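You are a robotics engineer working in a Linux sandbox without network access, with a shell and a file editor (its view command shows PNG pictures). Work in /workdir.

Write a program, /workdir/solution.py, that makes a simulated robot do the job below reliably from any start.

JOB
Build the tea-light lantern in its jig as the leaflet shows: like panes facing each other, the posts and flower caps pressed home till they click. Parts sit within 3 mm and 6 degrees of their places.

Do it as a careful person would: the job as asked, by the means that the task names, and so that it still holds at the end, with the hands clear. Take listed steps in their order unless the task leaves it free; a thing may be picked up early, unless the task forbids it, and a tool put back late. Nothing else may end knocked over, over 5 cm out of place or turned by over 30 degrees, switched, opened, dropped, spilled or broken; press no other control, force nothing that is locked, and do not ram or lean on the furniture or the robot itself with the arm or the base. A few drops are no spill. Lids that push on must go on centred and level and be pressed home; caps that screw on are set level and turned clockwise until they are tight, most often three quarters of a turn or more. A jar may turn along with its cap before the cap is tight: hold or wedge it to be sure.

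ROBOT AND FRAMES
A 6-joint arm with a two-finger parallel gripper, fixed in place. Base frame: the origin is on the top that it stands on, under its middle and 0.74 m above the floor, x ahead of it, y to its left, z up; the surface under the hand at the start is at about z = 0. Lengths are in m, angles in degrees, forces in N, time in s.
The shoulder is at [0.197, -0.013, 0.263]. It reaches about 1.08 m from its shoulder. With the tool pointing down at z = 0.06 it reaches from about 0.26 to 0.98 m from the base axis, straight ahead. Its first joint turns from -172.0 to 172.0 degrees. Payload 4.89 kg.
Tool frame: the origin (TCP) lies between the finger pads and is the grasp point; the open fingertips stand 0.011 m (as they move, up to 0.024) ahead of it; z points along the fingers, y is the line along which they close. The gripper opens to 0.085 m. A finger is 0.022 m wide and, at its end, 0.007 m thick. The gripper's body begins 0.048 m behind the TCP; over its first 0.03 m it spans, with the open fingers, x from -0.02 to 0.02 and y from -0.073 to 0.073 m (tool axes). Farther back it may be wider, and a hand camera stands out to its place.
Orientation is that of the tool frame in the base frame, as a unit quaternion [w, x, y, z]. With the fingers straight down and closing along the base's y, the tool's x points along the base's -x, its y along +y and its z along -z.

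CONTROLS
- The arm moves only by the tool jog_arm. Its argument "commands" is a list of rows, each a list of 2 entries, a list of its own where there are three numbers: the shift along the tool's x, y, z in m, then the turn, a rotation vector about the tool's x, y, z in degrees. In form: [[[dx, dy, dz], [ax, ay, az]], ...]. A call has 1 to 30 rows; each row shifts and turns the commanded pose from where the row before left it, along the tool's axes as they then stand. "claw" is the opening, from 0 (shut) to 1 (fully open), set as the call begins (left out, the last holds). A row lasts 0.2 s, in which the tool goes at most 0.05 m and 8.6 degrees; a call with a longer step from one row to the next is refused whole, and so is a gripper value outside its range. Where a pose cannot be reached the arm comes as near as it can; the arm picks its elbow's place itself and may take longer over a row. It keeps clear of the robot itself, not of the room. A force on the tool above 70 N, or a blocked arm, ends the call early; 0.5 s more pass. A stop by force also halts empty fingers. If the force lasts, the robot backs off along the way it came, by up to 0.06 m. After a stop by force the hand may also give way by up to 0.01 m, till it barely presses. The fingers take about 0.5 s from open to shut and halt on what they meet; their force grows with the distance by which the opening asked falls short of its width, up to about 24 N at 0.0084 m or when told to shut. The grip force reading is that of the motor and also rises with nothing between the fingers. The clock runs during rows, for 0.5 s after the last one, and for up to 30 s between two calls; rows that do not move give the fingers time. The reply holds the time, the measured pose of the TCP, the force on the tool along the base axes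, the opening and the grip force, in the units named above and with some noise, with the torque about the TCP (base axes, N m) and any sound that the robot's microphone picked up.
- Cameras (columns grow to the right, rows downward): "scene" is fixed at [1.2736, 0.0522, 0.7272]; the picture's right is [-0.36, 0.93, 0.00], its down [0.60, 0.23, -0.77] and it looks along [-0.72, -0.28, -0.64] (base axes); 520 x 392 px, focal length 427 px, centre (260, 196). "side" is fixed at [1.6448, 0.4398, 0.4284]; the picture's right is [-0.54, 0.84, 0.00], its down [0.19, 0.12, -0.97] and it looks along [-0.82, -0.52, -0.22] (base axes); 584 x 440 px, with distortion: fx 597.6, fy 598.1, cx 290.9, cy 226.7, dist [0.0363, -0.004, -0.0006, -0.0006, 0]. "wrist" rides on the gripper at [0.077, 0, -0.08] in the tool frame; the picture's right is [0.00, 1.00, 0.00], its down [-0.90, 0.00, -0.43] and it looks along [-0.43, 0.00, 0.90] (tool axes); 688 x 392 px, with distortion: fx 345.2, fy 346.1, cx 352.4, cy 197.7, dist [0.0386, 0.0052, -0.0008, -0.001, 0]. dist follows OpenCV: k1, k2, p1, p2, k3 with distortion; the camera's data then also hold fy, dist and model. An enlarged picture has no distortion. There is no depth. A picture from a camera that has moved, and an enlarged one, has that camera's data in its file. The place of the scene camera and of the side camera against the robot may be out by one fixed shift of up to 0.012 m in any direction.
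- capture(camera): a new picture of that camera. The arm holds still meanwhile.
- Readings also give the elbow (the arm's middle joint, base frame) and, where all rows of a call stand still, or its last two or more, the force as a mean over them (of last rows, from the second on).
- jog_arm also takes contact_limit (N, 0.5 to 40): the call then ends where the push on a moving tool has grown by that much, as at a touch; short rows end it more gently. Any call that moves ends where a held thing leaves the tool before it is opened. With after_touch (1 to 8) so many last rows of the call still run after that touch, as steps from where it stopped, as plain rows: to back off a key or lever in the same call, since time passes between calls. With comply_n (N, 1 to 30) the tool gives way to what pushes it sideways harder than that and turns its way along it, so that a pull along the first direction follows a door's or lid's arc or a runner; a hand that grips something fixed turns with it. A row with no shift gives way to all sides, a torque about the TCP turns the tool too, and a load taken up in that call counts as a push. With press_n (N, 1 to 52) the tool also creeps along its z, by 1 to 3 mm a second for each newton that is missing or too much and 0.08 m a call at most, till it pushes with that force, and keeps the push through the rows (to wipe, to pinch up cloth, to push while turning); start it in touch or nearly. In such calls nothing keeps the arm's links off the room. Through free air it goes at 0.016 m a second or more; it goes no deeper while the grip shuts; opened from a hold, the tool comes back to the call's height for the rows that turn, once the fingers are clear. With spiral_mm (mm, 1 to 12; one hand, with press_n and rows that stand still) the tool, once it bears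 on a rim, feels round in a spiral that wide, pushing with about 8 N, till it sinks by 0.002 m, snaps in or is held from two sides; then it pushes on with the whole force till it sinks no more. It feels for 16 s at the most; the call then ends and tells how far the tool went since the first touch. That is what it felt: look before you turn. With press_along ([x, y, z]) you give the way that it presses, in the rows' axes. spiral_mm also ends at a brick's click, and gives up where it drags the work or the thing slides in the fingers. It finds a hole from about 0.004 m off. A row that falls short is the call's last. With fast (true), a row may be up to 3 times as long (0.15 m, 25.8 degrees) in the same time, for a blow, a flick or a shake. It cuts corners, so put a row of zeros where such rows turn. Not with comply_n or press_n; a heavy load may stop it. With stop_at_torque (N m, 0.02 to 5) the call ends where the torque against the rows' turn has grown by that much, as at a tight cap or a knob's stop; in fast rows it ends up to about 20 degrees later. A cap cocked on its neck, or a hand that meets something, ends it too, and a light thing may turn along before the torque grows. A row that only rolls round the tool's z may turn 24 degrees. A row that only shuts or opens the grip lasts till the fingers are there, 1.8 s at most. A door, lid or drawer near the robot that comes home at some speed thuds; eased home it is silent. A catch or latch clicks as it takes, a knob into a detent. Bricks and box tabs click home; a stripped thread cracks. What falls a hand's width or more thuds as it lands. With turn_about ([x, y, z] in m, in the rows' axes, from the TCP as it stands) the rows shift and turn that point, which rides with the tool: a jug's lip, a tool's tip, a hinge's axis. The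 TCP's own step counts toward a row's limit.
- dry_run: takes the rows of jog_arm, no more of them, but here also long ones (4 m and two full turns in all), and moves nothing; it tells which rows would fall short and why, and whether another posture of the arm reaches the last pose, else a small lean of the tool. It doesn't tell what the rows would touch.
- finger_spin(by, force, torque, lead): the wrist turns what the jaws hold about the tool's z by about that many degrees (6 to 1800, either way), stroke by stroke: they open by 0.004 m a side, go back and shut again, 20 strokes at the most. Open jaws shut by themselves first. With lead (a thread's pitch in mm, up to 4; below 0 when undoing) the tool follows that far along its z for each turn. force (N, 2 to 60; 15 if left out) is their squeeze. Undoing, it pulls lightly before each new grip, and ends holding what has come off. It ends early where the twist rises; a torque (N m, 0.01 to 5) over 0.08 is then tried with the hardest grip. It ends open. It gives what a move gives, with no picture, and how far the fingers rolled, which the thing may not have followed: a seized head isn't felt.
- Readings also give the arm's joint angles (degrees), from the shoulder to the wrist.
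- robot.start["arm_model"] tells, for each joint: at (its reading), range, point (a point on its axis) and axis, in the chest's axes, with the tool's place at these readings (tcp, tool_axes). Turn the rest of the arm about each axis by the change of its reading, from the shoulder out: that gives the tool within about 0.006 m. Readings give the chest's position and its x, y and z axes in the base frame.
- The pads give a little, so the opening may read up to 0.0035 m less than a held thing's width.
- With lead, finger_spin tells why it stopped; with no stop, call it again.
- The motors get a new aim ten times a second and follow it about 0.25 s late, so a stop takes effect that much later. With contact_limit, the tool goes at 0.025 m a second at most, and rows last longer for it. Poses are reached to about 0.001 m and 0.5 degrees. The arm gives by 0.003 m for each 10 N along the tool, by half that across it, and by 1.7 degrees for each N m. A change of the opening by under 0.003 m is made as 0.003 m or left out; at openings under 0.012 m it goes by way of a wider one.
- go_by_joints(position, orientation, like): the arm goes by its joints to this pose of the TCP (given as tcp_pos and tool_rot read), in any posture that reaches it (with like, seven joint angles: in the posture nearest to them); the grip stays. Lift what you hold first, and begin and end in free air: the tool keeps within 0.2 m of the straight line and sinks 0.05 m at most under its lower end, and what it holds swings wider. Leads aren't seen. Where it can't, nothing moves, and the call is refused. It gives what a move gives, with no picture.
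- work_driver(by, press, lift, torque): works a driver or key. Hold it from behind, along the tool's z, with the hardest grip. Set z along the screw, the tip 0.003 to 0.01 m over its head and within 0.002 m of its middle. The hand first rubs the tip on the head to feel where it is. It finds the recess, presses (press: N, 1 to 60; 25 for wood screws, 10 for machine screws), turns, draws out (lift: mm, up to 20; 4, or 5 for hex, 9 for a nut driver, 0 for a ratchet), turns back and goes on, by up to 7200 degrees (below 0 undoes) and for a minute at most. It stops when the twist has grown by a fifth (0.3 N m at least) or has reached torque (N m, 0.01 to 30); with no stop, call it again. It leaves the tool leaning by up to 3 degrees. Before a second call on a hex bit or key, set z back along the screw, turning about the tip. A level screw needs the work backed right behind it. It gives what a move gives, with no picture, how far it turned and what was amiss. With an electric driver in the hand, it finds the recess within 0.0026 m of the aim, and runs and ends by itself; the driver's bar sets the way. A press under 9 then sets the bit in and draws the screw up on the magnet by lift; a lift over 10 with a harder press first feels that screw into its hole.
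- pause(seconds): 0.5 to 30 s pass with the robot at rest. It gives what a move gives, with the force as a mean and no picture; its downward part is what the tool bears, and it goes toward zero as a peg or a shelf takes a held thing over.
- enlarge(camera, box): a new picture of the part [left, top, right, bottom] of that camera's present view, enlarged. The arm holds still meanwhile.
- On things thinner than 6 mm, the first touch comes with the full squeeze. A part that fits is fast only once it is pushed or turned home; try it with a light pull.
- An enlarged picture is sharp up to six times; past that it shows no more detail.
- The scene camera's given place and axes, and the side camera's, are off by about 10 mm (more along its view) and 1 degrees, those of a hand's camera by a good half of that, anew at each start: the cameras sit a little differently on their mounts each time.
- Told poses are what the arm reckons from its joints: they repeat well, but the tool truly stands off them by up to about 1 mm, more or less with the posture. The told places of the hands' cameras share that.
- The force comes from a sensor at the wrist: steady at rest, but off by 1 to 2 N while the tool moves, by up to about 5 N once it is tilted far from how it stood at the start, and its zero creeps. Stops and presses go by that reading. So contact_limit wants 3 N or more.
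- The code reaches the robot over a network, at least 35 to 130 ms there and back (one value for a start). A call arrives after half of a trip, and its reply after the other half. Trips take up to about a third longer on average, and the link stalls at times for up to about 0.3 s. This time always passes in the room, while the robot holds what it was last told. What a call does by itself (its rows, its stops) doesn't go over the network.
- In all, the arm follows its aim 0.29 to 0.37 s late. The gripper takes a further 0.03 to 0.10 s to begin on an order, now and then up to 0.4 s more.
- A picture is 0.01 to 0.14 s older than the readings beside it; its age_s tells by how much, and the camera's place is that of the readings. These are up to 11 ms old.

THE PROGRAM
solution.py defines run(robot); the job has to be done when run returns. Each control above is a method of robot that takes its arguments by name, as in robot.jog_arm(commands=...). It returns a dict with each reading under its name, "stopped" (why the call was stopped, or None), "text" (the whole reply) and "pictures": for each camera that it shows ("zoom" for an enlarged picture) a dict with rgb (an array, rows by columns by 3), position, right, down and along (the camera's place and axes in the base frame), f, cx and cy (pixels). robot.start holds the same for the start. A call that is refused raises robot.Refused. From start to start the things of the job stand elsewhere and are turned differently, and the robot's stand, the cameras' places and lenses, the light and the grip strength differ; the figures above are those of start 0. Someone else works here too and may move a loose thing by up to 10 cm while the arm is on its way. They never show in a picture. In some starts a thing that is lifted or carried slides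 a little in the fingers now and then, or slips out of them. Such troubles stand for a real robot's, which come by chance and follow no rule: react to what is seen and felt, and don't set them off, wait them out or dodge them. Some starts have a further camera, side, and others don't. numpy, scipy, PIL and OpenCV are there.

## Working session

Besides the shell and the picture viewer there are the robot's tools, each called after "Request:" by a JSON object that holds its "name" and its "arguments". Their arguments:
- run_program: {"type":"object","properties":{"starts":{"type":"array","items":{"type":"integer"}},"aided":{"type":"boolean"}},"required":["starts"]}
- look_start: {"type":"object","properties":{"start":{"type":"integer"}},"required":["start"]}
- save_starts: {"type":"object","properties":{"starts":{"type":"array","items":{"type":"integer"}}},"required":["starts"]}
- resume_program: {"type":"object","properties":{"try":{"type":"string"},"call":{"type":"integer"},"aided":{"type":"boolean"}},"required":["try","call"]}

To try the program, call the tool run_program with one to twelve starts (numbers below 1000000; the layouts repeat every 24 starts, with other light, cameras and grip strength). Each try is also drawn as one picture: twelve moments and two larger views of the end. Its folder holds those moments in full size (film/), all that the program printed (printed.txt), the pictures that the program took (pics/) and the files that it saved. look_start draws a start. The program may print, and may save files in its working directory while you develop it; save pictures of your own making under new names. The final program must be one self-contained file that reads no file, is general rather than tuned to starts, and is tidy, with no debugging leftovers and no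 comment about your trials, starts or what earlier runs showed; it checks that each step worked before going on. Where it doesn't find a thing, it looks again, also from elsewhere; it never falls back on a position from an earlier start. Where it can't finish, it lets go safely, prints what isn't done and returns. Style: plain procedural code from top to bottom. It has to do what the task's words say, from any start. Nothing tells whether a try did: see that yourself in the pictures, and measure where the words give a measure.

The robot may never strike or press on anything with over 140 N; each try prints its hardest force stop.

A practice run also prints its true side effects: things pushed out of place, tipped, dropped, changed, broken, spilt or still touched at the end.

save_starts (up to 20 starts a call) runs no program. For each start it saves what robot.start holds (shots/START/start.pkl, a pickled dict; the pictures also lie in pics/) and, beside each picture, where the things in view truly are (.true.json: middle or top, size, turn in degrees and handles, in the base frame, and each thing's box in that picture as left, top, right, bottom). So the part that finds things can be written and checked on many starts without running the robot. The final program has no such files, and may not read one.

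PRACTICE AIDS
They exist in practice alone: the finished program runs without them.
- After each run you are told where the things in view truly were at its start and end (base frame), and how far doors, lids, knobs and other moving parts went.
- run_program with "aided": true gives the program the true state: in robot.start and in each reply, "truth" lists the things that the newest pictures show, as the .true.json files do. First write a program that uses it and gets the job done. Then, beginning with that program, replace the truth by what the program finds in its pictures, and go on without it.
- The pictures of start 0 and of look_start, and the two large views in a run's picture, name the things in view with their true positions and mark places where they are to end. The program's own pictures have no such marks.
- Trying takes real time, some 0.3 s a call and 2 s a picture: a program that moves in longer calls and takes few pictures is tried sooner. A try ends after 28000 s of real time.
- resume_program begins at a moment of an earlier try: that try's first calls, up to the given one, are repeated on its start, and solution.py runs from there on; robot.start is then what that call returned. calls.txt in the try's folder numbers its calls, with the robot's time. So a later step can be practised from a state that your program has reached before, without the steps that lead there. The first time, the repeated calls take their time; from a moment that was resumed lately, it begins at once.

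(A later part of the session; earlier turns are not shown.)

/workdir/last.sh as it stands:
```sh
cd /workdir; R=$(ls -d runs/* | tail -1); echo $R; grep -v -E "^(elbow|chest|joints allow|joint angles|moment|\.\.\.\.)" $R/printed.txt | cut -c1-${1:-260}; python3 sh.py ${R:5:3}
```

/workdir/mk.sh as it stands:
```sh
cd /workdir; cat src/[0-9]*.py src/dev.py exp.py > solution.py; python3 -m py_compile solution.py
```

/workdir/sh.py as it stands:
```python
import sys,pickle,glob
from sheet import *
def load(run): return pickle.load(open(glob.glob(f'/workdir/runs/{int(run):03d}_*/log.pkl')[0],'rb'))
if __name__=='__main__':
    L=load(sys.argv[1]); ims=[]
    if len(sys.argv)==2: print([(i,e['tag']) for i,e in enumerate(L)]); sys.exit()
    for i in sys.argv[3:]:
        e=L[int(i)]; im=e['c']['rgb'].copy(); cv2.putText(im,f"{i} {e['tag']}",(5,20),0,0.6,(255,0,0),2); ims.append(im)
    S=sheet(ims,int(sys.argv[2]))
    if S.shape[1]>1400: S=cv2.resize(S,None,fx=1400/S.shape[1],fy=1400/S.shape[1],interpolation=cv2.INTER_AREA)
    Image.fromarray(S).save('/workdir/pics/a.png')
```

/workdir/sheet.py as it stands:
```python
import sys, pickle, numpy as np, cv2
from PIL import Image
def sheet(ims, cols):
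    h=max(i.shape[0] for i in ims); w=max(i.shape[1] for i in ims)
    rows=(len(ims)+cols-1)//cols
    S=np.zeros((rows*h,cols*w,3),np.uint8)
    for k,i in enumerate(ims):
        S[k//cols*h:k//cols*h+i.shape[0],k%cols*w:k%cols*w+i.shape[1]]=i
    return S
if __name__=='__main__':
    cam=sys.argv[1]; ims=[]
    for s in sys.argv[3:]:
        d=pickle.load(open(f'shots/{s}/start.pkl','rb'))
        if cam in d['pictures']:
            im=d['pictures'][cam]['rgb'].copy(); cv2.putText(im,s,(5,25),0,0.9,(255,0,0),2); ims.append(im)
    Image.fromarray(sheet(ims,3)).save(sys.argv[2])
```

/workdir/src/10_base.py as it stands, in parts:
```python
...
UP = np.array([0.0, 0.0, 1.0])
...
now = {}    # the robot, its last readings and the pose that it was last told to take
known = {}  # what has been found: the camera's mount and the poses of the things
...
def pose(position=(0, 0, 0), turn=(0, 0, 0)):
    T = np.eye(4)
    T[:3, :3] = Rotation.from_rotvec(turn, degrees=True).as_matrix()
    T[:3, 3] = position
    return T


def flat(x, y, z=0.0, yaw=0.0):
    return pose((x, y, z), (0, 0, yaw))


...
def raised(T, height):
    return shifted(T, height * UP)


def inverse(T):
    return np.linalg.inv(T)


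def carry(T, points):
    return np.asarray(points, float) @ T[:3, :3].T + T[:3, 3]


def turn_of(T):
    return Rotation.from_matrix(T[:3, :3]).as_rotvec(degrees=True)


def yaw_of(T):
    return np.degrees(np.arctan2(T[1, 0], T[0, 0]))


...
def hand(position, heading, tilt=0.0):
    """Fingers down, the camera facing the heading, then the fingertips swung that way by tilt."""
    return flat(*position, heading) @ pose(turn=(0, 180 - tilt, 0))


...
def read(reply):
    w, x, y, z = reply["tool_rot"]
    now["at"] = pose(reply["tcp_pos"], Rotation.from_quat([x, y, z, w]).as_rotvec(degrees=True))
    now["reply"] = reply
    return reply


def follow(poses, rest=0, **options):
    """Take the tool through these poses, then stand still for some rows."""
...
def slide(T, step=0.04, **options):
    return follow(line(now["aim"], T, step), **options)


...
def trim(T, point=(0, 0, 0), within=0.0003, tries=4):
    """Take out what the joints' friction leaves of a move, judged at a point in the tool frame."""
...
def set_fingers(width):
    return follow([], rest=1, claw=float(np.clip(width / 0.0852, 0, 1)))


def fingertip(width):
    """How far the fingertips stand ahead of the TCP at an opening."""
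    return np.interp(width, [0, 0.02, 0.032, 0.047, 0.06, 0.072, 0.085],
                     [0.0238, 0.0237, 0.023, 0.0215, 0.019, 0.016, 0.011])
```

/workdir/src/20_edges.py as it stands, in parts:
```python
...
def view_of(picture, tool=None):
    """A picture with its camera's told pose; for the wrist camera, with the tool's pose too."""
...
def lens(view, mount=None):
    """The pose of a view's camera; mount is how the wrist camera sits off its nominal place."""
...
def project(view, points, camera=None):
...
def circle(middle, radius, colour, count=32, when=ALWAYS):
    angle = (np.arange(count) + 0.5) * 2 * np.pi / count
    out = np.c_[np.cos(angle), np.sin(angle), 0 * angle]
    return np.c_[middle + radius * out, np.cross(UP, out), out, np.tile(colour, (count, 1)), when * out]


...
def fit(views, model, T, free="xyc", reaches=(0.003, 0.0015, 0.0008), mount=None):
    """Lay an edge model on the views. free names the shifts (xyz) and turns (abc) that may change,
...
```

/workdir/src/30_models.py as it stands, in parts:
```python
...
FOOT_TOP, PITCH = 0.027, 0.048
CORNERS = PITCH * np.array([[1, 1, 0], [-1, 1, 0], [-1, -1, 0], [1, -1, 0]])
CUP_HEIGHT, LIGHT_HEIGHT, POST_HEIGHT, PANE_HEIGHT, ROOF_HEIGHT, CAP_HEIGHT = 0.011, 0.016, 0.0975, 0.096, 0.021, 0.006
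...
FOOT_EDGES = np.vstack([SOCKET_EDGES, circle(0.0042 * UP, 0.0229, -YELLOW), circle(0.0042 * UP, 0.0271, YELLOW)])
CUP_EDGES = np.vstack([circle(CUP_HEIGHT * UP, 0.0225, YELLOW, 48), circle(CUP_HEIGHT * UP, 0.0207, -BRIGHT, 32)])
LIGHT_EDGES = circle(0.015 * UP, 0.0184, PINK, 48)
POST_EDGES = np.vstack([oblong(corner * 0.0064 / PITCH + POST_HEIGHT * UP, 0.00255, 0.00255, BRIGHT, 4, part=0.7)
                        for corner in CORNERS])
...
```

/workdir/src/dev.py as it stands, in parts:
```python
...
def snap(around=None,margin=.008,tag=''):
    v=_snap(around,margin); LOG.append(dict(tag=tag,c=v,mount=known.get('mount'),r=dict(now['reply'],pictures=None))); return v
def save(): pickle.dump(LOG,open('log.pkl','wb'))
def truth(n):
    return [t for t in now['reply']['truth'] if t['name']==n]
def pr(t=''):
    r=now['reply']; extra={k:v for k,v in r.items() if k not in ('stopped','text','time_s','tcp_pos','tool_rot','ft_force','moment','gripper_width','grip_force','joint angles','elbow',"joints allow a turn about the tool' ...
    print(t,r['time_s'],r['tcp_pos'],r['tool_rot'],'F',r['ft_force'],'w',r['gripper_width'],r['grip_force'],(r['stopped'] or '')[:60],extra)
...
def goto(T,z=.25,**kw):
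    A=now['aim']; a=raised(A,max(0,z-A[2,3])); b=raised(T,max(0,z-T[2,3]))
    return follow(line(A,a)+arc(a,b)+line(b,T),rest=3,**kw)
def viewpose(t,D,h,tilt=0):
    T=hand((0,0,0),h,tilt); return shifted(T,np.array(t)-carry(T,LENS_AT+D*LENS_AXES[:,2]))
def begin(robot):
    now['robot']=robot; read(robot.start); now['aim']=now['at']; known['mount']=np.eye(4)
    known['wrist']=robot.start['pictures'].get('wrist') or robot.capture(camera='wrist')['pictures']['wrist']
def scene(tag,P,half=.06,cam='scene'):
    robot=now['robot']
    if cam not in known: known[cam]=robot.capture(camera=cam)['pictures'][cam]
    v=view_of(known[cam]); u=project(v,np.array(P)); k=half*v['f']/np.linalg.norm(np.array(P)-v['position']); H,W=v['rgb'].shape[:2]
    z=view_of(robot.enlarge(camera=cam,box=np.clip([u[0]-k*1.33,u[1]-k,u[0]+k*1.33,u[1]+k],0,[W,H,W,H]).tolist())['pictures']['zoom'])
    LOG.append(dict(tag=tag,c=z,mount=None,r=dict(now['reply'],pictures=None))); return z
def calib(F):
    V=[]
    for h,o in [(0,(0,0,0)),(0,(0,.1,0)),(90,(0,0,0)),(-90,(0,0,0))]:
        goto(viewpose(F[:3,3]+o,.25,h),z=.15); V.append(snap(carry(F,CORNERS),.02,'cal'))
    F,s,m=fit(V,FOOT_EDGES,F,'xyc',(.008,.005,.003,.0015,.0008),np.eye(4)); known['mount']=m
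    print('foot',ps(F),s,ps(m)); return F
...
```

Request:
{"name": "run_program", "arguments": {"starts": [2], "aided": true}}

```text
start 2: the program ran to its end; ended at 163 s after 139 calls; force stops 0; side effects: none; picture: runs/009_start2/film.png
truly, at the start (base frame, m): brass cup middle [0.639, -0.122, 0.006], turned 7.0 degrees; pink tea light middle [0.542, -0.1, 0.008], turned -101.0 degrees; orange pane middle [0.394, -0.388, 0.054], turned -175.0 degrees; blue pane middle [0.279, -0.399, 0.054], turned -175.0 degrees; orange pane middle [0.284, -0.456, 0.054], turned -175.0 degrees; blue pane middle [0.399, -0.445, 0.054], turned -175.0 degrees; roof frame middle [0.715, -0.258, 0.011], turned -177.0 degrees; corner post middle [0.406, -0.176, 0.068], turned 163.0 degrees; corner post middle [0.354, -0.16, 0.068], turned 163.0 degrees; corner post middle [0.301, -0.144, 0.068], turned 163.0 degrees; corner post middle [0.249, -0.128, 0.068], turned 163.0 degrees; flower cap middle [0.924, -0.175, 0.026], turned 167.0 degrees; flower cap middle [0.912, -0.226, 0.026], turned -143.0 degrees; flower cap middle [0.9, -0.276, 0.026], turned -93.0 degrees; flower cap middle [0.889, -0.327, 0.026], turned -43.0 degrees; post stand middle [0.327, -0.152, 0.01], turned 163.0 degrees
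truly, at the end (base frame, m): brass cup middle [0.638, -0.123, 0.006], turned 13.0 degrees; pink tea light middle [0.542, -0.099, 0.008], turned -101.0 degrees; orange pane middle [0.394, -0.388, 0.054], turned -175.0 degrees; blue pane middle [0.279, -0.399, 0.054], turned -175.0 degrees; orange pane middle [0.284, -0.456, 0.054], turned -175.0 degrees; blue pane middle [0.399, -0.445, 0.054], turned -175.0 degrees; roof frame middle [0.715, -0.258, 0.011], turned -177.0 degrees; corner post middle [0.406, -0.176, 0.068], turned 163.0 degrees; corner post middle [0.354, -0.16, 0.068], turned 163.0 degrees; corner post middle [0.301, -0.144, 0.068], turned 163.0 degrees; corner post middle [0.249, -0.128, 0.068], turned 163.0 degrees; flower cap middle [0.924, -0.175, 0.026], turned 167.0 degrees; flower cap middle [0.912, -0.226, 0.026], turned -143.0 degrees; flower cap middle [0.9, -0.276, 0.026], turned -93.0 degrees; flower cap middle [0.889, -0.327, 0.026], turned -43.0 degrees; lantern foot middle [0.55, -0.285, 0.02], turned 180.0 degrees
.0
at 124.7 [0.5441, -0.0994, 0.033] [0.0, -0.001, 1.0, 0.001] F [-0.2, -0.3, 0.0] w 0.0544 0.0  {'mean force': [0.13, -0.38, -0.09]}
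grip 126.6 [0.5441, -0.0994, 0.033] [0.0, -0.001, 1.0, 0.001] F [-0.2, -0.3, 0.0] w 0.0372 24.8  {'mean force': [-0.05, -0.24, 0.27]}
lift 128.2 [0.5438, -0.0995, 0.1034] [0.0, -0.001, 1.0, 0.001] F [0.0, -0.4, 0.0] w 0.0372 24.5  {'mean force': [-0.83, -0.2, 0.53]}
[{'name': 'pink tea light', 'centre': [0.542, -0.099, 0.079], 'size': [0.038, 0.038, 0.016], 'yaw': -101.0, 'tilt': 0, 'foot_top_z': [0.071, 0.087]}]
carry 129.7 [0.5739, -0.0995, 0.1032] [0.0, -0.001, 1.0, 0.001] F [-0.2, -0.4, 0.3] w 0.0372 24.9  {'mean force': [0.19, -0.26, -0.05]}
down 132.1 [0.5434, -0.0994, 0.0334] [0.0, -0.001, 1.0, 0.001] F [-0.3, -0.6, 0.6] w 0.0372 25.3  {}
pink tea light 0.012 [542.65 -99.25   0.  ] turn [0. 0. 0.] 1.0
at 138.9 [0.5423, -0.0993, 0.0345] [0.0, -0.001, 1.0, 0.001] F [-0.2, -0.8, 0.0] w 0.0544 0.1  {'mean force': [0.12, -0.73, 0.17]}
grip 140.8 [0.5424, -0.0994, 0.0348] [0.001, -0.001, 1.0, 0.001] F [-0.4, -1.0, 0.2] w 0.0372 24.8  {'mean force': [-0.39, -0.8, 0.39]}
lift 142.4 [0.5425, -0.0996, 0.1044] [0.0, -0.001, 1.0, 0.001] F [-0.4, 0.1, -0.1] w 0.0372 24.3  {'mean force': [-0.83, 0.03, 0.16]}
[{'name': 'pink tea light', 'centre': [0.542, -0.099, 0.078], 'size': [0.038, 0.038, 0.016], 'yaw': -101.0, 'tilt': 0, 'foot_top_z': [0.07, 0.086]}]
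carry 143.9 [0.5728, -0.0994, 0.1044] [0.001, -0.001, 1.0, 0.001] F [-0.5, -0.1, -0.3] w 0.0372 25.2  {'mean force': [0.05, -0.11, -0.2]}
down 146.4 [0.5423, -0.0992, 0.035] [0.001, -0.001, 1.0, 0.001] F [-0.1, -0.5, 0.3] w 0.0372 25.0  {}
pink tea light 0.013 [542.84 -98.91   0.  ] turn [0. 0. 0.] 1.0
at 153.6 [0.5428, -0.0986, 0.0356] [0.001, -0.001, 1.0, 0.001] F [-0.2, -0.6, 0.7] w 0.0544 0.1  {'mean force': [0.01, -0.58, 0.38]}
grip 154.8 [0.5428, -0.0986, 0.0356] [0.001, -0.001, 1.0, 0.001] F [0.0, -0.2, 0.8] w 0.0372 25.0  {'mean force': [-0.16, -0.43, 0.91]}
lift 156.3 [0.5426, -0.0985, 0.1055] [0.001, -0.001, 1.0, 0.001] F [0.1, -0.4, 0.1] w 0.0372 24.9  {'mean force': [-0.75, -0.24, 0.36]}
[{'name': 'pink tea light', 'centre': [0.542, -0.099, 0.078], 'size': [0.038, 0.038, 0.016], 'yaw': -101.0, 'tilt': 0, 'foot_top_z': [0.07, 0.086]}]
carry 157.8 [0.573, -0.0987, 0.1058] [0.001, -0.001, 1.0, 0.001] F [-0.4, -0.4, 0.0] w 0.0372 25.0  {'mean force': [0.06, -0.33, -0.04]}
down 160.3 [0.5425, -0.0989, 0.036] [0.001, -0.001, 1.0, 0.001] F [-0.3, -0.6, -0.1] w 0.0372 24.6  {}
```

```bash
bash /workdir/last.sh 150 | grep -v -E "^(at|down)"
```

```text
runs/009_start2
foot [ 549.96 -284.87   27.  ] turn [ 0.    0.   -0.22] 0.9565972222222222 [-0.96  3.79 -6.27] turn [ 0.08 -0.08  0.45]
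brass cup 0.005 [ 638.94 -122.28    0.  ] turn [0. 0. 0.] 0.9375
grip 25.9 [0.6388, -0.1225, 0.027] [-0.002, 0.0, 1.0, 0.001] F [-0.1, -0.3, 0.0] w 0.0444 24.6  {'mean force': [-0.2, -0.13, 0.28]}
lift 27.5 [0.6388, -0.1224, 0.0967] [-0.002, 0.0, 1.0, 0.001] F [0.0, -0.3, -0.6] w 0.0444 24.9  {'mean force': [-0.58, -0.04, -0.28]}
[{'name': 'brass cup', 'centre': [0.638, -0.122, 0.076], 'size': [0.045, 0.045, 0.011], 'yaw': 7.0, 'tilt': 0, 'foot_top_z': [0.07, 0.081]}]
carry 29.1 [0.6689, -0.1226, 0.0964] [-0.002, 0.0, 1.0, 0.001] F [-0.3, -0.1, -0.6] w 0.0444 24.8  {'mean force': [0.15, -0.22, -0.51]}
brass cup 0.002 [ 638.86 -122.36    0.  ] turn [0. 0. 0.] 0.9125
grip 40.3 [0.6389, -0.1228, 0.0244] [-0.001, 0.0, 1.0, 0.001] F [-0.8, -0.1, 2.8] w 0.0444 24.8  {'mean force': [-0.68, -0.14, 1.99]}
lift 41.9 [0.6385, -0.1225, 0.0942] [-0.001, 0.0, 1.0, 0.001] F [0.3, -0.4, -0.8] w 0.0444 24.6  {'mean force': [-0.21, 0.08, -0.41]}
[{'name': 'brass cup', 'centre': [0.638, -0.123, 0.075], 'size': [0.045, 0.045, 0.011], 'yaw': 7.0, 'tilt': 0, 'foot_top_z': [0.07, 0.081]}]
carry 43.3 [0.6688, -0.1221, 0.0936] [-0.001, -0.001, 1.0, 0.001] F [-0.4, -0.6, -0.5] w 0.0444 24.4  {'mean force': [0.25, -0.35, -0.5]}
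brass cup 0.005 [ 639.04 -122.89    0.  ] turn [0. 0. 0.] 0.875
grip 54.9 [0.6389, -0.1231, 0.0266] [-0.001, -0.001, 1.0, 0.001] F [-0.2, -0.3, 0.0] w 0.0444 24.7  {'mean force': [-0.33, -0.17, 0.13]}
lift 56.5 [0.6388, -0.1233, 0.0966] [-0.001, -0.001, 1.0, 0.001] F [-0.3, -0.3, -0.5] w 0.0444 25.1  {'mean force': [-0.74, 0.04, -0.35]}
[{'name': 'brass cup', 'centre': [0.639, -0.123, 0.076], 'size': [0.045, 0.045, 0.011], 'yaw': 8.0, 'tilt': 0, 'foot_top_z': [0.07, 0.081]}]
carry 58.0 [0.6689, -0.1228, 0.0965] [-0.001, -0.001, 1.0, 0.001] F [-0.1, -0.5, -0.4] w 0.0444 24.9  {'mean force': [0.3, -0.18, -0.49]}
brass cup 0.006 [ 639.01 -123.      0.  ] turn [0. 0. 0.] 0.9125
grip 69.1 [0.639, -0.1234, 0.0279] [-0.001, -0.001, 1.0, 0.001] F [0.0, -0.3, -0.1] w 0.044 24.8  {'mean force': [0.05, -0.16, 0.14]}
lift 70.7 [0.639, -0.1233, 0.098] [-0.001, -0.001, 1.0, 0.001] F [-0.1, -0.4, -1.2] w 0.044 24.9  {'mean force': [-0.45, -0.23, -0.4]}
[{'name': 'brass cup', 'centre': [0.638, -0.123, 0.076], 'size': [0.045, 0.045, 0.011], 'yaw': 11.0, 'tilt': 0, 'foot_top_z': [0.07, 0.081]}]
carry 72.2 [0.6688, -0.1231, 0.0976] [-0.001, -0.001, 1.0, 0.001] F [-0.2, 0.0, -0.7] w 0.044 24.1  {'mean force': [0.31, -0.15, -0.55]}
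brass cup 0.007 [ 638.88 -122.98    0.  ] turn [0. 0. 0.] 0.9
grip 83.3 [0.6393, -0.1231, 0.0294] [0.0, -0.001, 1.0, 0.001] F [0.4, -0.3, 0.4] w 0.044 25.1  {'mean force': [0.34, -0.09, 0.49]}
lift 84.9 [0.6389, -0.1234, 0.099] [0.0, -0.001, 1.0, 0.001] F [-0.4, -0.5, -0.5] w 0.044 24.9  {'mean force': [-0.9, -0.23, -0.23]}
[{'name': 'brass cup', 'centre': [0.638, -0.123, 0.075], 'size': [0.045, 0.045, 0.011], 'yaw': 12.0, 'tilt': 0, 'foot_top_z': [0.07, 0.081]}]
carry 86.4 [0.6685, -0.1228, 0.0985] [0.0, -0.001, 1.0, 0.001] F [-0.5, -0.2, -0.2] w 0.044 24.9  {'mean force': [0.17, -0.13, -0.33]}
brass cup 0.008 [ 638.74 -123.03    0.  ] turn [0. 0. 0.] 0.9
grip 97.6 [0.6387, -0.1233, 0.0295] [0.0, 0.0, 1.0, 0.001] F [0.0, -0.4, -0.1] w 0.044 24.5  {'mean force': [-0.09, -0.35, 0.08]}
lift 99.1 [0.6388, -0.1234, 0.0996] [0.0, -0.001, 1.0, 0.001] F [-0.3, 0.1, -0.6] w 0.044 24.9  {'mean force': [-0.63, 0.1, -0.09]}
[{'name': 'brass cup', 'centre': [0.638, -0.123, 0.076], 'size': [0.045, 0.045, 0.011], 'yaw': 12.0, 'tilt': 0, 'foot_top_z': [0.07, 0.081]}]
carry 100.6 [0.669, -0.1231, 0.0993] [0.0, -0.001, 1.0, 0.001] F [-0.6, 0.0, -0.2] w 0.044 24.7  {'mean force': [0.06, -0.03, -0.35]}
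pink tea light 0.008 [543.61 -99.81   0.  ] turn [0. 0. 0.] 1.0
grip 112.4 [0.5436, -0.0995, 0.0306] [0.0, -0.001, 1.0, 0.001] F [-0.2, 0.1, 0.5] w 0.0372 24.6  {'mean force': [-0.37, 0.08, 0.43]}
lift 114.0 [0.5436, -0.0996, 0.1004] [0.0, -0.001, 1.0, 0.001] F [-0.1, -0.2, 0.0] w 0.0372 24.5  {'mean force': [-0.6, -0.04, 0.06]}
[{'name': 'pink tea light', 'centre': [0.543, -0.1, 0.078], 'size': [0.038, 0.038, 0.016], 'yaw': -101.0, 'tilt': 0, 'foot_top_z': [0.07, 0.086]}]
carry 115.5 [0.5733, -0.0996, 0.1006] [0.0, -0.001, 1.0, 0.001] F [-0.7, -0.2, 0.0] w 0.0372 24.5  {'mean force': [0.01, -0.09, 0.05]}
pink tea light 0.0105 [543.74 -99.61   0.  ] turn [0. 0. 0.] 1.0
grip 126.6 [0.5441, -0.0994, 0.033] [0.0, -0.001, 1.0, 0.001] F [-0.2, -0.3, 0.0] w 0.0372 24.8  {'mean force': [-0.05, -0.24, 0.27]}
lift 128.2 [0.5438, -0.0995, 0.1034] [0.0, -0.001, 1.0, 0.001] F [0.0, -0.4, 0.0] w 0.0372 24.5  {'mean force': [-0.83, -0.2, 0.53]}
[{'name': 'pink tea light', 'centre': [0.542, -0.099, 0.079], 'size': [0.038, 0.038, 0.016], 'yaw': -101.0, 'tilt': 0, 'foot_top_z': [0.071, 0.087]}]
carry 129.7 [0.5739, -0.0995, 0.1032] [0.0, -0.001, 1.0, 0.001] F [-0.2, -0.4, 0.3] w 0.0372 24.9  {'mean force': [0.19, -0.26, -0.05]}
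pink tea light 0.012 [542.65 -99.25   0.  ] turn [0. 0. 0.] 1.0
grip 140.8 [0.5424, -0.0994, 0.0348] [0.001, -0.001, 1.0, 0.001] F [-0.4, -1.0, 0.2] w 0.0372 24.8  {'mean force': [-0.39, -0.8, 0.39]}
lift 142.4 [0.5425, -0.0996, 0.1044] [0.0, -0.001, 1.0, 0.001] F [-0.4, 0.1, -0.1] w 0.0372 24.3  {'mean force': [-0.83, 0.03, 0.16]}
[{'name': 'pink tea light', 'centre': [0.542, -0.099, 0.078], 'size': [0.038, 0.038, 0.016], 'yaw': -101.0, 'tilt': 0, 'foot_top_z': [0.07, 0.086]}]
carry 143.9 [0.5728, -0.0994, 0.1044] [0.001, -0.001, 1.0, 0.001] F [-0.5, -0.1, -0.3] w 0.0372 25.2  {'mean force': [0.05, -0.11, -0.2]}
pink tea light 0.013 [542.84 -98.91   0.  ] turn [0. 0. 0.] 1.0
grip 154.8 [0.5428, -0.0986, 0.0356] [0.001, -0.001, 1.0, 0.001] F [0.0, -0.2, 0.8] w 0.0372 25.0  {'mean force': [-0.16, -0.43, 0.91]}
lift 156.3 [0.5426, -0.0985, 0.1055] [0.001, -0.001, 1.0, 0.001] F [0.1, -0.4, 0.1] w 0.0372 24.9  {'mean force': [-0.75, -0.24, 0.36]}
[{'name': 'pink tea light', 'centre': [0.542, -0.099, 0.078], 'size': [0.038, 0.038, 0.016], 'yaw': -101.0, 'tilt': 0, 'foot_top_z': [0.07, 0.086]}]
carry 157.8 [0.573, -0.0987, 0.1058] [0.001, -0.001, 1.0, 0.001] F [-0.4, -0.4, 0.0] w 0.0372 25.0  {'mean force': [0.06, -0.33, -0.04]}
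[(0, 'cal'), (1, 'cal'), (2, 'cal'), (3, 'cal'), (4, 'brass cup'), (5, 'brass cup'), (6, 'brass cup held'), (7, 'brass cup'), (8, 'brass cup'), (9, 'brass cup held'), (10, 'brass cup'), (11, 'brass cup'), (12, 'brass cup held'), (13, 'brass cup'), (14, 'brass cup'), (15, 'brass cup held'), (16, 'brass cup'), (17, 'brass cup'), (18, 'brass cup held'), (19, 'brass cup'), (20, 'brass cup'), (21, 'brass cup held'), (22, 'pink tea light'), (23, 'pink tea light'), (24, 'pink tea light held'), (25, 'pink tea light'), (26, 'pink tea light'), (27, 'pink tea light held'), (28, 'pink tea light'), (29, 'pink tea light'), (30, 'pink tea light held'), (31, 'pink tea light'), (32, 'pink tea light'), (33, 'pink tea light held')]
```

```bash
cd /workdir; cat > off.py <<'E'
import glob,sys
exec(''.join(open(f).read() for f in sorted(glob.glob('/workdir/src/[0-9]*.py'))))
from sh import load,sheet,Image
def ps(T): return f"{(T[:3,3]*1000).round(2)} turn {turn_of(T).round(2)}"
def old(e):
    w,x,y,z=e['r']['tool_rot']; return view_of(e['c'],pose(e['r']['tcp_pos']))
def draw(v,T,E,k=1,col=(0,255,0)):
    im=cv2.resize(v['rgb'],None,fx=k,fy=k,interpolation=cv2.INTER_CUBIC)
    P=carry(T,E[:,:3]); 
    if E.shape[1]>12: P=P[np.sum((E[:,12:15]@T[:3,:3].T)*(lens(v)[:3,3]-P),1)>=0]
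    for x,y in (project(v,P)+.5)*k-.5:
        if abs(x)<1e4 and abs(y)<1e4: cv2.circle(im,(int(round(x*16)),int(round(y*16))),14,col,-1,cv2.LINE_AA,4)
    return im
def show(ims,cols=2,w=1400):
    S=sheet(ims,cols)
    if S.shape[1]>w: S=cv2.resize(S,None,fx=w/S.shape[1],fy=w/S.shape[1],interpolation=cv2.INTER_AREA)
    Image.fromarray(S).save('/workdir/pics/a.png')
E
cat > t3.py <<'E'
from off import *
L6=[old(e) for e in load(6)];L7=[old(e) for e in load(7)];L9=[e['c'] for e in load(9)]
sets={'r6':[L6[i] for i in [1,3,5,7,9,11,12,13]],'r9':L9[:4],'r9+near':L9[:4]+L6[12:14],'r9 no shift':[L9[0],L9[2],L9[3],L6[12],L6[13]],'all':L9[:4]+L6[:14]}
for n,V in sets.items():
    F,s,m=fit(V,FOOT_EDGES,flat(.55,-.285,FOOT_TOP),'xyc',(.008,.005,.003,.0015,.0008,.0008),np.eye(4)); known['mount']=m
    print(n,ps(F),round(s,2),ps(m))
    print('   cup',[(fit([L7[i]],CUP_EDGES,flat(.6385,-.1225),'xy',(.001,.0007))[0][:2,3]*1000).round(2).tolist() for i in (2,5,8,11)], [(fit([L9[i]],CUP_EDGES,flat(.6385,-.1225),'xy',(.001,.0007))[0][:2,3]*1000).round(2).tolist() for i in (4,)])
    print('   ',ps(fit([L7[i] for i in (2,5,8,11)],CUP_EDGES,flat(.6385,-.1225),'xyz',(.001,.0007))[0]))
    print('   ',[ (ps(fit([v],FOOT_EDGES,F,'xyzc',(.001,.0007))[0])) for v in L9[:4]])
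E
time python3 t3.py; python3 sh.py 9 3 5 6 26 27
```

```text
r6 [ 549.92 -284.91   27.  ] turn [ 0.    0.   -0.01] 0.99 [-1.78  3.22 -6.36] turn [-0.01  0.08  0.29]
   cup [[638.45, -122.59], [638.47, -122.58], [638.38, -122.65], [638.49, -122.52]] [[638.59, -122.62]]
    [ 6.3845e+02 -1.2258e+02  2.0000e-02] turn [0. 0. 0.]
    ['[ 549.71 -285.02   26.99] turn [ 0.    0.   -0.04]', '[ 549.95 -284.84   27.18] turn [ 0.    0.   -0.05]', '[ 550.13 -285.38   27.54] turn [0. 0. 0.]', '[ 549.8  -284.63   27.05] turn [ 0.    0.   -0.07]']
r9 [ 549.96 -284.87   27.  ] turn [ 0.    0.   -0.22] 0.95 [-0.95  3.79 -6.26] turn [ 0.08 -0.08  0.45]
   cup [[638.8, -122.26], [638.13, -122.24], [638.71, -122.99], [638.21, -122.91]] [[638.94, -122.28]]
    [ 638.52 -122.63    0.75] turn [0. 0. 0.]
    ['[ 549.99 -284.88   26.89] turn [ 0.    0.   -0.23]', '[ 549.81 -284.7    27.3 ] turn [ 0.    0.   -0.23]', '[ 549.99 -285.12   27.51] turn [ 0.    0.   -0.21]', '[ 549.95 -284.91   26.95] turn [ 0.    0.   -0.26]']
r9+near [ 549.96 -284.83   27.  ] turn [ 0.    0.   -0.17] 0.96 [-1.57  3.03 -6.27] turn [-0.09  0.06  0.42]
   cup [[638.55, -122.44], [638.32, -122.5], [638.53, -122.74], [638.42, -122.69]] [[638.66, -122.48]]
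    [ 6.3847e+02 -1.2259e+02  2.2000e-01] turn [0. 0. 0.]
    ['[ 549.87 -284.88   27.07] turn [ 0.    0.   -0.19]', '[ 549.92 -284.71   27.11] turn [ 0.    0.   -0.21]', '[ 550.   -285.19   27.55] turn [ 0.    0.   -0.13]', '[ 549.92 -284.8    27.13] turn [ 0.   0.  -0.2]']
r9 no shift [ 549.96 -284.87   27.  ] turn [0.   0.   0.02] 0.95 [-1.95  2.92 -6.01] turn [-0.12  0.15  0.24]
   cup [[638.54, -122.54], [638.41, -122.49], [638.45, -122.74], [638.42, -122.6]] [[638.64, -122.58]]
    [ 6.3846e+02 -1.2259e+02  1.6000e-01] turn [0. 0. 0.]
    ['[ 549.99 -284.86   26.88] turn [0. 0. 0.]', '[ 550.4  -284.68   26.87] turn [ 0.    0.   -0.02]', '[ 549.98 -285.06   27.34] turn [0.   0.   0.06]', '[ 549.94 -284.92   26.94] turn [ 0.  0. -0.]']
all [ 549.92 -284.91   27.  ] turn [ 0.    0.   -0.11] 0.98 [-1.6   3.33 -6.41] turn [0.01 0.04 0.38]
   cup [[638.54, -122.52], [638.4, -122.5], [638.45, -122.72], [638.42, -122.61]] [[638.67, -122.54]]
    [ 6.3846e+02 -1.2258e+02  1.9000e-01] turn [0. 0. 0.]
    ['[ 549.76 -284.99   27.04] turn [ 0.    0.   -0.14]', '[ 549.82 -284.81   27.22] turn [ 0.    0.   -0.15]', '[ 550.1  -285.34   27.59] turn [ 0.   0.  -0.1]', '[ 549.83 -284.68   27.1 ] turn [ 0.    0.   -0.17]']
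real	0m2.036s
user	0m2.486s
sys	0m0.149s
```

```bash
cd /workdir; python3 - <<'E'
s=open('src/dev.py').read()
s=s.replace("""    for h,o in [(0,(0,0,0)),(0,(0,.1,0)),(90,(0,0,0)),(-90,(0,0,0))]:
        goto(viewpose(F[:3,3]+o,.25,h),z=.15); V.append(snap(carry(F,CORNERS),.02,'cal'))""","""    for h,o,D in [(90,(0,0,0),.28),(90,(0,0,0),.17),(0,(0,-.1,0),.25),(0,(0,.1,0),.25),(0,(0,0,0),.17),(-90,(0,0,0),.17),(-90,(0,0,0),.28)]:
        goto(viewpose(F[:3,3]+o,D,h),z=.1); V.append(snap(carry(F,CORNERS),.02,'cal'))""")
s=s.replace("rest=3,**kw","rest=4,**kw")
open('src/dev.py','w').write(s)
E
cat > exp.py <<'E'
def main(robot):
    begin(robot)
    F=calib(flat(.55,-.285,FOOT_TOP,0)); known['foot']=F
    pickle.dump(known,open('known.pkl','wb'))
    for name,E,H,w,tip,z in [('brass cup',CUP_EDGES,CUP_HEIGHT,.045,.0055,0),('pink tea light',LIGHT_EDGES,LIGHT_HEIGHT,.038,.0105,.002)]:
      for attempt in range(3):
        C=flat(*truth(name)[0]['centre'][:2])
        goto(viewpose(C[:3,3],.18,0),z=.1,claw=(w+.016)/.0852)
        v=snap(carry(C,E[:,:3]),tag=name); C,s,_=fit([v],E,C,'xy',(.002,.001,.0007)); print(name,ps(C),s)
        G=hand(C[:3,3]+(tip+fingertip(w))*UP,0)
        slide(raised(G,.02)); slide(G,rest=2); pr('at')
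        set_fingers(0); pr('grip'); held=inverse(now['at'])@C; held[1,3]=0
        D=flat(*F[:2,3],FOOT_TOP+z); P=D@inverse(held); P=hand(P[:3,3],0)
        goto(raised(P,.015),z=.08); pr('over')
        if now['reply']['stopped']: continue
        v=snap(carry(now['at']@held,E[:,:3]),tag=name+' held'); C2,s,_=fit([v],E,now['at']@held,'xy',(.002,.001,.0007)); print('held',ps(inverse(now['at']@held)@C2),s)
        trim(raised(P,.012)); pr('trim')
        slide(raised(P,-.003),step=.004,contact_limit=4); pr('down'); print((now['at']@held)[:3,3]-D[:3,3])
        scene(name,D[:3,3]+.01*UP,.04)
        set_fingers(w+.012); pr('open'); goto(viewpose(D[:3,3],.18,0),z=.1); v=snap(carry(D,E[:,:3]),tag=name+' set')
        print(truth(name)); break
    for k,(x,y) in enumerate([(.406,-.176),(.354,-.16)]):
        C=flat(x,y,.02,-17)
        goto(viewpose(C[:3,3]+.0975*UP,.17,-17),z=.2,claw=.4)
        v=snap(carry(C,POST_EDGES[:,:3]),tag='post'); C,s,_=fit([v],POST_EDGES,C,'xyc',(.002,.001,.0007)); print('post',ps(C),s)
        G=hand(C[:3,3]+.085*UP,yaw_of(C))
        goto(raised(G,.05),z=.16); slide(G,rest=2); pr('at'); trim(G); pr('trim')
        set_fingers(0); pr('grip'); held=inverse(now['at'])@C; held[1,3]=0
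        slide(raised(G,.03),step=.01); pr('lift')
        D=F@pose(CORNERS[k]); P=D@inverse(held); P=hand(P[:3,3],yaw_of(F))
        goto(raised(P,.03),z=.23); pr('over')
        if now['reply']['stopped']: return
        snap(tag='post held'); snap(carry(now['at']@held,[[0,0,-.015],[0,0,.02]]),.012,tag='post held'); scene('post',D[:3,3]+.02*UP,.03);scene('post',D[:3,3]+.02*UP,.03,'side')
        slide(raised(P,.016),rest=2); trim(raised(P,.016),held[:3,3]); pr('trim'); print((now['at']@held)[:3,3]-D[:3,3])
        slide(raised(P,-.003),step=.004,contact_limit=4); pr('down'); print((now['at']@held)[:3,3]-D[:3,3])
        scene('post',D[:3,3]+.02*UP,.03)
        for f in (10,20,30):
            follow([],rest=5,press_n=f); pr(f'press {f}'); print((now['at']@held)[:3,3]-D[:3,3])
        print(now['reply']['text'])
        set_fingers(.035); pr('open'); slide(raised(now['aim'],.06)); scene('post',D[:3,3]+.02*UP,.03); print(truth('corner post'))
E
bash mk.sh
```

```text
(no output)
```

Request:
{"name": "run_program", "arguments": {"starts": [2], "aided": true}}

```text
start 2: the program ran to its end; ended at 144 s after 104 calls; force stops 0; side effects: none; picture: runs/010_start2/film.png
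truly, at the start (base frame, m): brass cup middle [0.639, -0.122, 0.006], turned 7.0 degrees; pink tea light middle [0.542, -0.1, 0.008], turned -101.0 degrees; orange pane middle [0.394, -0.388, 0.054], turned -175.0 degrees; blue pane middle [0.279, -0.399, 0.054], turned -175.0 degrees; orange pane middle [0.284, -0.456, 0.054], turned -175.0 degrees; blue pane middle [0.399, -0.445, 0.054], turned -175.0 degrees; roof frame middle [0.715, -0.258, 0.011], turned -177.0 degrees; corner post middle [0.406, -0.176, 0.068], turned 163.0 degrees; corner post middle [0.354, -0.16, 0.068], turned 163.0 degrees; corner post middle [0.301, -0.144, 0.068], turned 163.0 degrees; corner post middle [0.249, -0.128, 0.068], turned 163.0 degrees; flower cap middle [0.924, -0.175, 0.026], turned 167.0 degrees; flower cap middle [0.912, -0.226, 0.026], turned -143.0 degrees; flower cap middle [0.9, -0.276, 0.026], turned -93.0 degrees; flower cap middle [0.889, -0.327, 0.026], turned -43.0 degrees; post stand middle [0.327, -0.152, 0.01], turned 163.0 degrees
truly, at the end (base frame, m): brass cup middle [0.55, -0.285, 0.033], turned 8.0 degrees; pink tea light middle [0.55, -0.284, 0.037], turned -101.0 degrees; orange pane middle [0.394, -0.388, 0.054], turned -175.0 degrees; blue pane middle [0.279, -0.399, 0.054], turned -175.0 degrees; orange pane middle [0.284, -0.456, 0.054], turned -175.0 degrees; blue pane middle [0.399, -0.445, 0.054], turned -175.0 degrees; roof frame middle [0.715, -0.258, 0.011], turned -177.0 degrees; corner post middle [0.598, -0.237, 0.075], turned 180.0 degrees; corner post middle [0.502, -0.237, 0.075], turned 180.0 degrees; corner post middle [0.301, -0.144, 0.068], turned 163.0 degrees; corner post middle [0.249, -0.128, 0.068], turned 163.0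 degrees; flower cap middle [0.924, -0.175, 0.026], turned 167.0 degrees; flower cap middle [0.912, -0.226, 0.026], turned -143.0 degrees; flower cap middle [0.9, -0.276, 0.026], turned -93.0 degrees; flower cap middle [0.889, -0.327, 0.026], turned -43.0 degrees; lantern foot middle [0.55, -0.285, 0.02], turned 180.0 degrees
.3537, -0.1597, 0.1347] [0.001, 0.149, 0.989, 0.0] F [0.0, -0.3, -0.5] w 0.018 24.2  {}
over 126.1 [0.5021, -0.2375, 0.1418] [-0.001, 0.002, 1.0, 0.001] F [-0.5, -0.3, 0.3] w 0.018 24.7  {'mean force': [-0.19, -0.28, -0.06]}
trim 133.4 [0.5023, -0.2375, 0.1287] [-0.001, 0.002, 1.0, 0.001] F [-0.5, -0.1, 0.1] w 0.018 24.7  {'mean force': [-0.62, 0.01, 0.04]}
[-0.00019312 -0.00039327  0.01640153]
down 135.2 [0.5024, -0.2375, 0.1134] [-0.001, 0.002, 1.0, 0.001] F [0.0, -1.0, 1.1] w 0.018 25.6 stopped in row 5: the force on the tool changed by as much a {'stopped in row 5': "the force on the tool changed by as much as was asked; the commanded pose now lies on the row's line, as far along as the tool got"}
[-9.31159418e-05 -3.93270700e-04  1.10152895e-03]
press 10 137.1 [0.5026, -0.2375, 0.1132] [0.0, 0.002, 1.0, -0.001] F [-0.1, -1.0, 8.4] w 0.018 24.5  {'mean force': [-0.57, -0.31, 8.01]}
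[ 0.0002768  -0.00073481  0.00090062]
press 20 138.9 [0.5029, -0.237, 0.1096] [0.0, 0.002, 1.0, -0.001] F [-1.8, 0.3, 15.4] w 0.018 24.8  {'mean force': [-1.24, 0.51, 14.38], 'heard': 'snap'}
[ 0.0005768  -0.00023481 -0.00269938]
press 30 140.7 [0.5035, -0.2373, 0.096] [0.0, 0.002, 1.0, -0.001] F [-1.0, 0.2, 14.2] w 0.018 24.6  {'mean force': [-0.85, 0.69, 14.11]}
[ 0.0011768  -0.00053481 -0.01629938]
time_s: 140.7
tcp_pos: [0.5035, -0.2373, 0.096]
tool_rot: [0.0, 0.002, 1.0, -0.001]
ft_force: [-1.0, 0.2, 14.2]
mean force: [-0.85, 0.69, 14.11]
moment: [0.09, 0.06, 0.02]
gripper_width: 0.018
grip_force: 24.6
joint angles: [-43.6, 21.8, 0.0, 122.9, 144.8, 90.1, -43.4]
elbow: [0.1791, -0.1037, 0.658]
joints allow a turn about the tool's z of: [210.0, -130.0]
chest position: [-0.0002, -0.0001, 0.2629]
chest axes: [[1.0, 0.0, 0.0002], [0.0, 1.0, -0.0001], [-0.0002, 0.0001, 1.0]]
open 142.3 [0.5035, -0.2373, 0.096] [0.0, 0.002, 1.0, -0.001] F [-0.2, -0.3, 0.3] w 0.0352 0.0  {'mean force': [-0.01, -0.33, 0.53]}
[{'name': 'corner post', 'centre': [0.598, -0.237, 0.075], 'size': [0.018, 0.018, 0.119], 'yaw': 180.0, 'tilt': 0, 'foot_top_z': [0.015, 0.134]}, {'name': 'corner post', 'centre': [0.502, -0.237, 0.075], 'size': [0.018, 0.018, 0.119], 'yaw': 180.0, 'tilt': 0, 'foot_top_z': [0.015, 0.134]}, {'name': 'corner post', 'centre': [0.301, -0.144, 0.068], 'size': [0.018, 0.018, 0.119], 'yaw': 163.0, 'tilt': 0, 'foot_top_z': [0.008, 0.127]}, {'name': 'corner post', 'centre': [0.249, -0.128, 0.068], 'size': [0.018, 0.018, 0.119], 'yaw': 163.0, 'tilt': 0, 'foot_top_z': [0.008, 0.127]}]
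```

```bash
bash /workdir/last.sh 300 | grep -v -E "^(at|time_s|tcp_pos|tool_rot|gripper|grip_f)"
```

```text
runs/010_start2
foot [ 549.93 -284.96   27.  ] turn [ 0.    0.   -0.03] 0.9136904761904762 [-1.63  2.7  -6.24] turn [-0.14  0.06  0.3 ]
brass cup [ 638.49 -122.49    0.  ] turn [0. 0. 0.] 0.9125
grip 34.1 [0.6381, -0.1225, 0.0272] [0.002, 0.001, 1.0, 0.001] F [-0.1, 0.2, 0.4] w 0.0444 24.8  {'mean force': [-0.05, 0.16, 0.58]}
over 37.2 [0.5491, -0.2848, 0.0693] [0.001, 0.0, 1.0, 0.001] F [-0.1, 0.5, -0.4] w 0.0444 25.0  {'mean force': [-0.13, 0.12, -0.54]}
held [-0.27  0.08  0.  ] turn [-0. -0.  0.] 0.6625
trim 42.9 [0.5489, -0.2848, 0.0665] [0.002, 0.001, 1.0, 0.001] F [0.1, -0.2, -0.6] w 0.0444 25.3  {'mean force': [0.09, -0.03, -0.77]}
down 44.6 [0.549, -0.2848, 0.0541] [0.002, 0.001, 1.0, 0.001] F [0.0, -0.4, 1.1] w 0.0444 24.8 stopped in row 4: the force on the tool changed by as much a {'stopped in row 4': "the force on the tool changed by as much as was asked; the commanded pose now lies on the row's line, as far along as the 
[-5.40233896e-04  2.11999327e-04 -9.99195237e-05]
open 46.0 [0.5489, -0.2848, 0.0541] [0.002, 0.0, 1.0, 0.001] F [-0.1, -0.4, 0.4] w 0.0576 0.0  {'mean force': [-0.22, -0.44, 0.4]}
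[{'name': 'brass cup', 'centre': [0.549, -0.285, 0.033], 'size': [0.045, 0.045, 0.011], 'yaw': 8.0, 'tilt': 0, 'foot_top_z': [0.027, 0.038]}]
pink tea light [ 543.13 -100.19    0.  ] turn [0. 0. 0.] 1.0
grip 55.8 [0.5425, -0.1, 0.0327] [-0.002, 0.0, 1.0, -0.003] F [0.2, -0.1, 0.4] w 0.0372 24.8  {'mean force': [0.13, -0.18, 0.49]}
over 59.0 [0.5493, -0.2847, 0.0764] [-0.002, 0.0, 1.0, -0.003] F [0.4, 0.1, 0.5] w 0.0372 24.6  {'mean force': [0.16, -0.1, 0.16]}
held [-0.2   0.17  0.  ] turn [ 0.  0. -0.] 0.9791666666666666
trim 64.6 [0.5497, -0.2839, 0.074] [0.0, 0.0, 1.0, 0.003] F [-0.1, 0.2, 0.0] w 0.0372 24.7  {'mean force': [-0.21, 0.05, 0.07]}
down 66.3 [0.55, -0.2842, 0.0614] [0.0, 0.0, 1.0, 0.003] F [0.6, 0.2, 0.3] w 0.0372 24.8 stopped in row 4: the force on the tool changed by as much a {'stopped in row 4': "the force on the tool changed by as much as was asked; the commanded pose now lies on the row's line, as far along as the tool g
[ 0.00083051  0.00095446 -0.0002972 ]
open 67.6 [0.5499, -0.2842, 0.0614] [0.0, 0.0, 1.0, 0.003] F [0.4, -0.2, 0.1] w 0.0504 0.0  {'mean force': [0.41, 0.04, 0.03]}
[{'name': 'pink tea light', 'centre': [0.55, -0.284, 0.037], 'size': [0.038, 0.038, 0.016], 'yaw': -101.0, 'tilt': 0, 'foot_top_z': [0.029, 0.045]}]
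post [ 406.47 -175.9    20.  ] turn [  0.     0.   -17.14] 1.0
trim 82.7 [0.406, -0.176, 0.1053] [0.0, 0.151, 0.989, 0.001] F [-0.3, -0.2, 0.3] w 0.0344 0.0  {'mean force': [-0.18, -0.27, 0.29]}
grip 83.8 [0.4069, -0.1754, 0.1055] [0.0, 0.151, 0.989, 0.001] F [-0.5, -0.6, 1.3] w 0.018 24.9  {'mean force': [-0.41, -0.58, 0.96]}
lift 85.2 [0.4068, -0.1752, 0.135] [0.0, 0.151, 0.989, 0.001] F [0.3, 0.1, -0.5] w 0.018 25.2  {}
over 89.2 [0.5976, -0.2375, 0.1425] [-0.002, 0.003, 1.0, -0.003] F [-0.1, -0.3, 0.2] w 0.018 24.7  {'mean force': [-0.08, -0.29, -0.06]}
trim 96.6 [0.5974, -0.2375, 0.1281] [0.002, 0.003, 1.0, 0.001] F [-0.4, -0.4, -0.2] w 0.018 24.9  {'mean force': [-0.19, -0.17, 0.04]}
[-0.00044999 -0.00034637  0.01560119]
down 98.4 [0.5977, -0.2375, 0.1095] [0.002, 0.003, 1.0, 0.001] F [0.2, -0.2, 0.5] w 0.018 24.8  {}
[-0.00014999 -0.00034637 -0.00299881]
press 10 100.3 [0.5985, -0.2378, 0.1091] [0.002, 0.003, 1.0, 0.002] F [-0.9, 1.0, 10.0] w 0.018 24.6  {'mean force': [-0.94, 1.0, 8.91]}
[ 0.00065053 -0.00047538 -0.00339829]
press 20 102.1 [0.5984, -0.2375, 0.105] [0.004, 0.003, 1.0, 0.001] F [-0.9, 3.8, 14.0] w 0.018 25.0  {'mean force': [-0.99, 2.6, 13.58], 'heard': 'snap'}
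[ 0.000892  -0.0003474 -0.0074977]
press 30 103.9 [0.5988, -0.2376, 0.0906] [0.004, 0.003, 1.0, 0.0] F [-0.1, 1.8, 14.2] w 0.018 24.7  {'mean force': [-0.34, 2.52, 14.1]}
[ 0.00129149 -0.0006184  -0.02189787]
ft_force: [-0.1, 1.8, 14.2]
mean force: [-0.34, 2.52, 14.1]
open 105.5 [0.5987, -0.2376, 0.0905] [0.004, 0.003, 1.0, 0.0] F [-0.3, -0.1, 0.0] w 0.0352 0.0  {'mean force': [-0.35, -0.05, 0.56]}
[{'name': 'corner post', 'centre': [0.598, -0.237, 0.075], 'size': [0.018, 0.018, 0.119], 'yaw': 180.0, 'tilt': 0, 'foot_top_z': [0.015, 0.134]}, {'name': 'corner post', 'centre': [0.354, -0.16, 0.068], 'size': [0.018, 0.018, 0.119], 'yaw': 163.0, 'tilt': 0, 'foot_top_z': [0.008, 0.127]}, {'name': '
post [ 353.82 -159.69   20.  ] turn [  0.     0.   -16.97] 0.953125
trim 119.7 [0.3537, -0.1593, 0.1051] [0.001, 0.149, 0.989, 0.0] F [-0.1, -0.4, 0.3] w 0.0352 0.0  {'mean force': [-0.23, -0.24, 0.28]}
grip 120.9 [0.3539, -0.1601, 0.1053] [0.001, 0.149, 0.989, 0.0] F [0.2, -0.5, 0.6] w 0.018 24.7  {'mean force': [0.01, -0.21, 0.59]}
lift 122.3 [0.3537, -0.1597, 0.1347] [0.001, 0.149, 0.989, 0.0] F [0.0, -0.3, -0.5] w 0.018 24.2  {}
over 126.1 [0.5021, -0.2375, 0.1418] [-0.001, 0.002, 1.0, 0.001] F [-0.5, -0.3, 0.3] w 0.018 24.7  {'mean force': [-0.19, -0.28, -0.06]}
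trim 133.4 [0.5023, -0.2375, 0.1287] [-0.001, 0.002, 1.0, 0.001] F [-0.5, -0.1, 0.1] w 0.018 24.7  {'mean force': [-0.62, 0.01, 0.04]}
[-0.00019312 -0.00039327  0.01640153]
down 135.2 [0.5024, -0.2375, 0.1134] [-0.001, 0.002, 1.0, 0.001] F [0.0, -1.0, 1.1] w 0.018 25.6 stopped in row 5: the force on the tool changed by as much a {'stopped in row 5': "the force on the tool changed by as much as was asked; the commanded pose now lies on the row's line, as far along as th
[-9.31159418e-05 -3.93270700e-04  1.10152895e-03]
press 10 137.1 [0.5026, -0.2375, 0.1132] [0.0, 0.002, 1.0, -0.001] F [-0.1, -1.0, 8.4] w 0.018 24.5  {'mean force': [-0.57, -0.31, 8.01]}
[ 0.0002768  -0.00073481  0.00090062]
press 20 138.9 [0.5029, -0.237, 0.1096] [0.0, 0.002, 1.0, -0.001] F [-1.8, 0.3, 15.4] w 0.018 24.8  {'mean force': [-1.24, 0.51, 14.38], 'heard': 'snap'}
[ 0.0005768  -0.00023481 -0.00269938]
press 30 140.7 [0.5035, -0.2373, 0.096] [0.0, 0.002, 1.0, -0.001] F [-1.0, 0.2, 14.2] w 0.018 24.6  {'mean force': [-0.85, 0.69, 14.11]}
[ 0.0011768  -0.00053481 -0.01629938]
ft_force: [-1.0, 0.2, 14.2]
mean force: [-0.85, 0.69, 14.11]
open 142.3 [0.5035, -0.2373, 0.096] [0.0, 0.002, 1.0, -0.001] F [-0.2, -0.3, 0.3] w 0.0352 0.0  {'mean force': [-0.01, -0.33, 0.53]}
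[{'name': 'corner post', 'centre': [0.598, -0.237, 0.075], 'size': [0.018, 0.018, 0.119], 'yaw': 180.0, 'tilt': 0, 'foot_top_z': [0.015, 0.134]}, {'name': 'corner post', 'centre': [0.502, -0.237, 0.075], 'size': [0.018, 0.018, 0.119], 'yaw': 180.0, 'tilt': 0, 'foot_top_z': [0.015, 0.134]}, {'name': 
[(0, 'cal'), (1, 'cal'), (2, 'cal'), (3, 'cal'), (4, 'cal'), (5, 'cal'), (6, 'cal'), (7, 'brass cup'), (8, 'brass cup held'), (9, 'brass cup'), (10, 'brass cup set'), (11, 'pink tea light'), (12, 'pink tea light held'), (13, 'pink tea light'), (14, 'pink tea light set'), (15, 'post'), (16, 'post held'), (17, 'post held'), (18, 'post'), (19, 'post'), (20, 'post'), (21, 'post'), (22, 'post'), (23, 'post held'), (24, 'post held'), (25, 'post'), (26, 'post'), (27, 'post'), (28, 'post')]
```

```bash
cd /workdir; python3 sh.py 10 3 16 17 18 23 24 25 8 12 14
```

```text
(no output)
```

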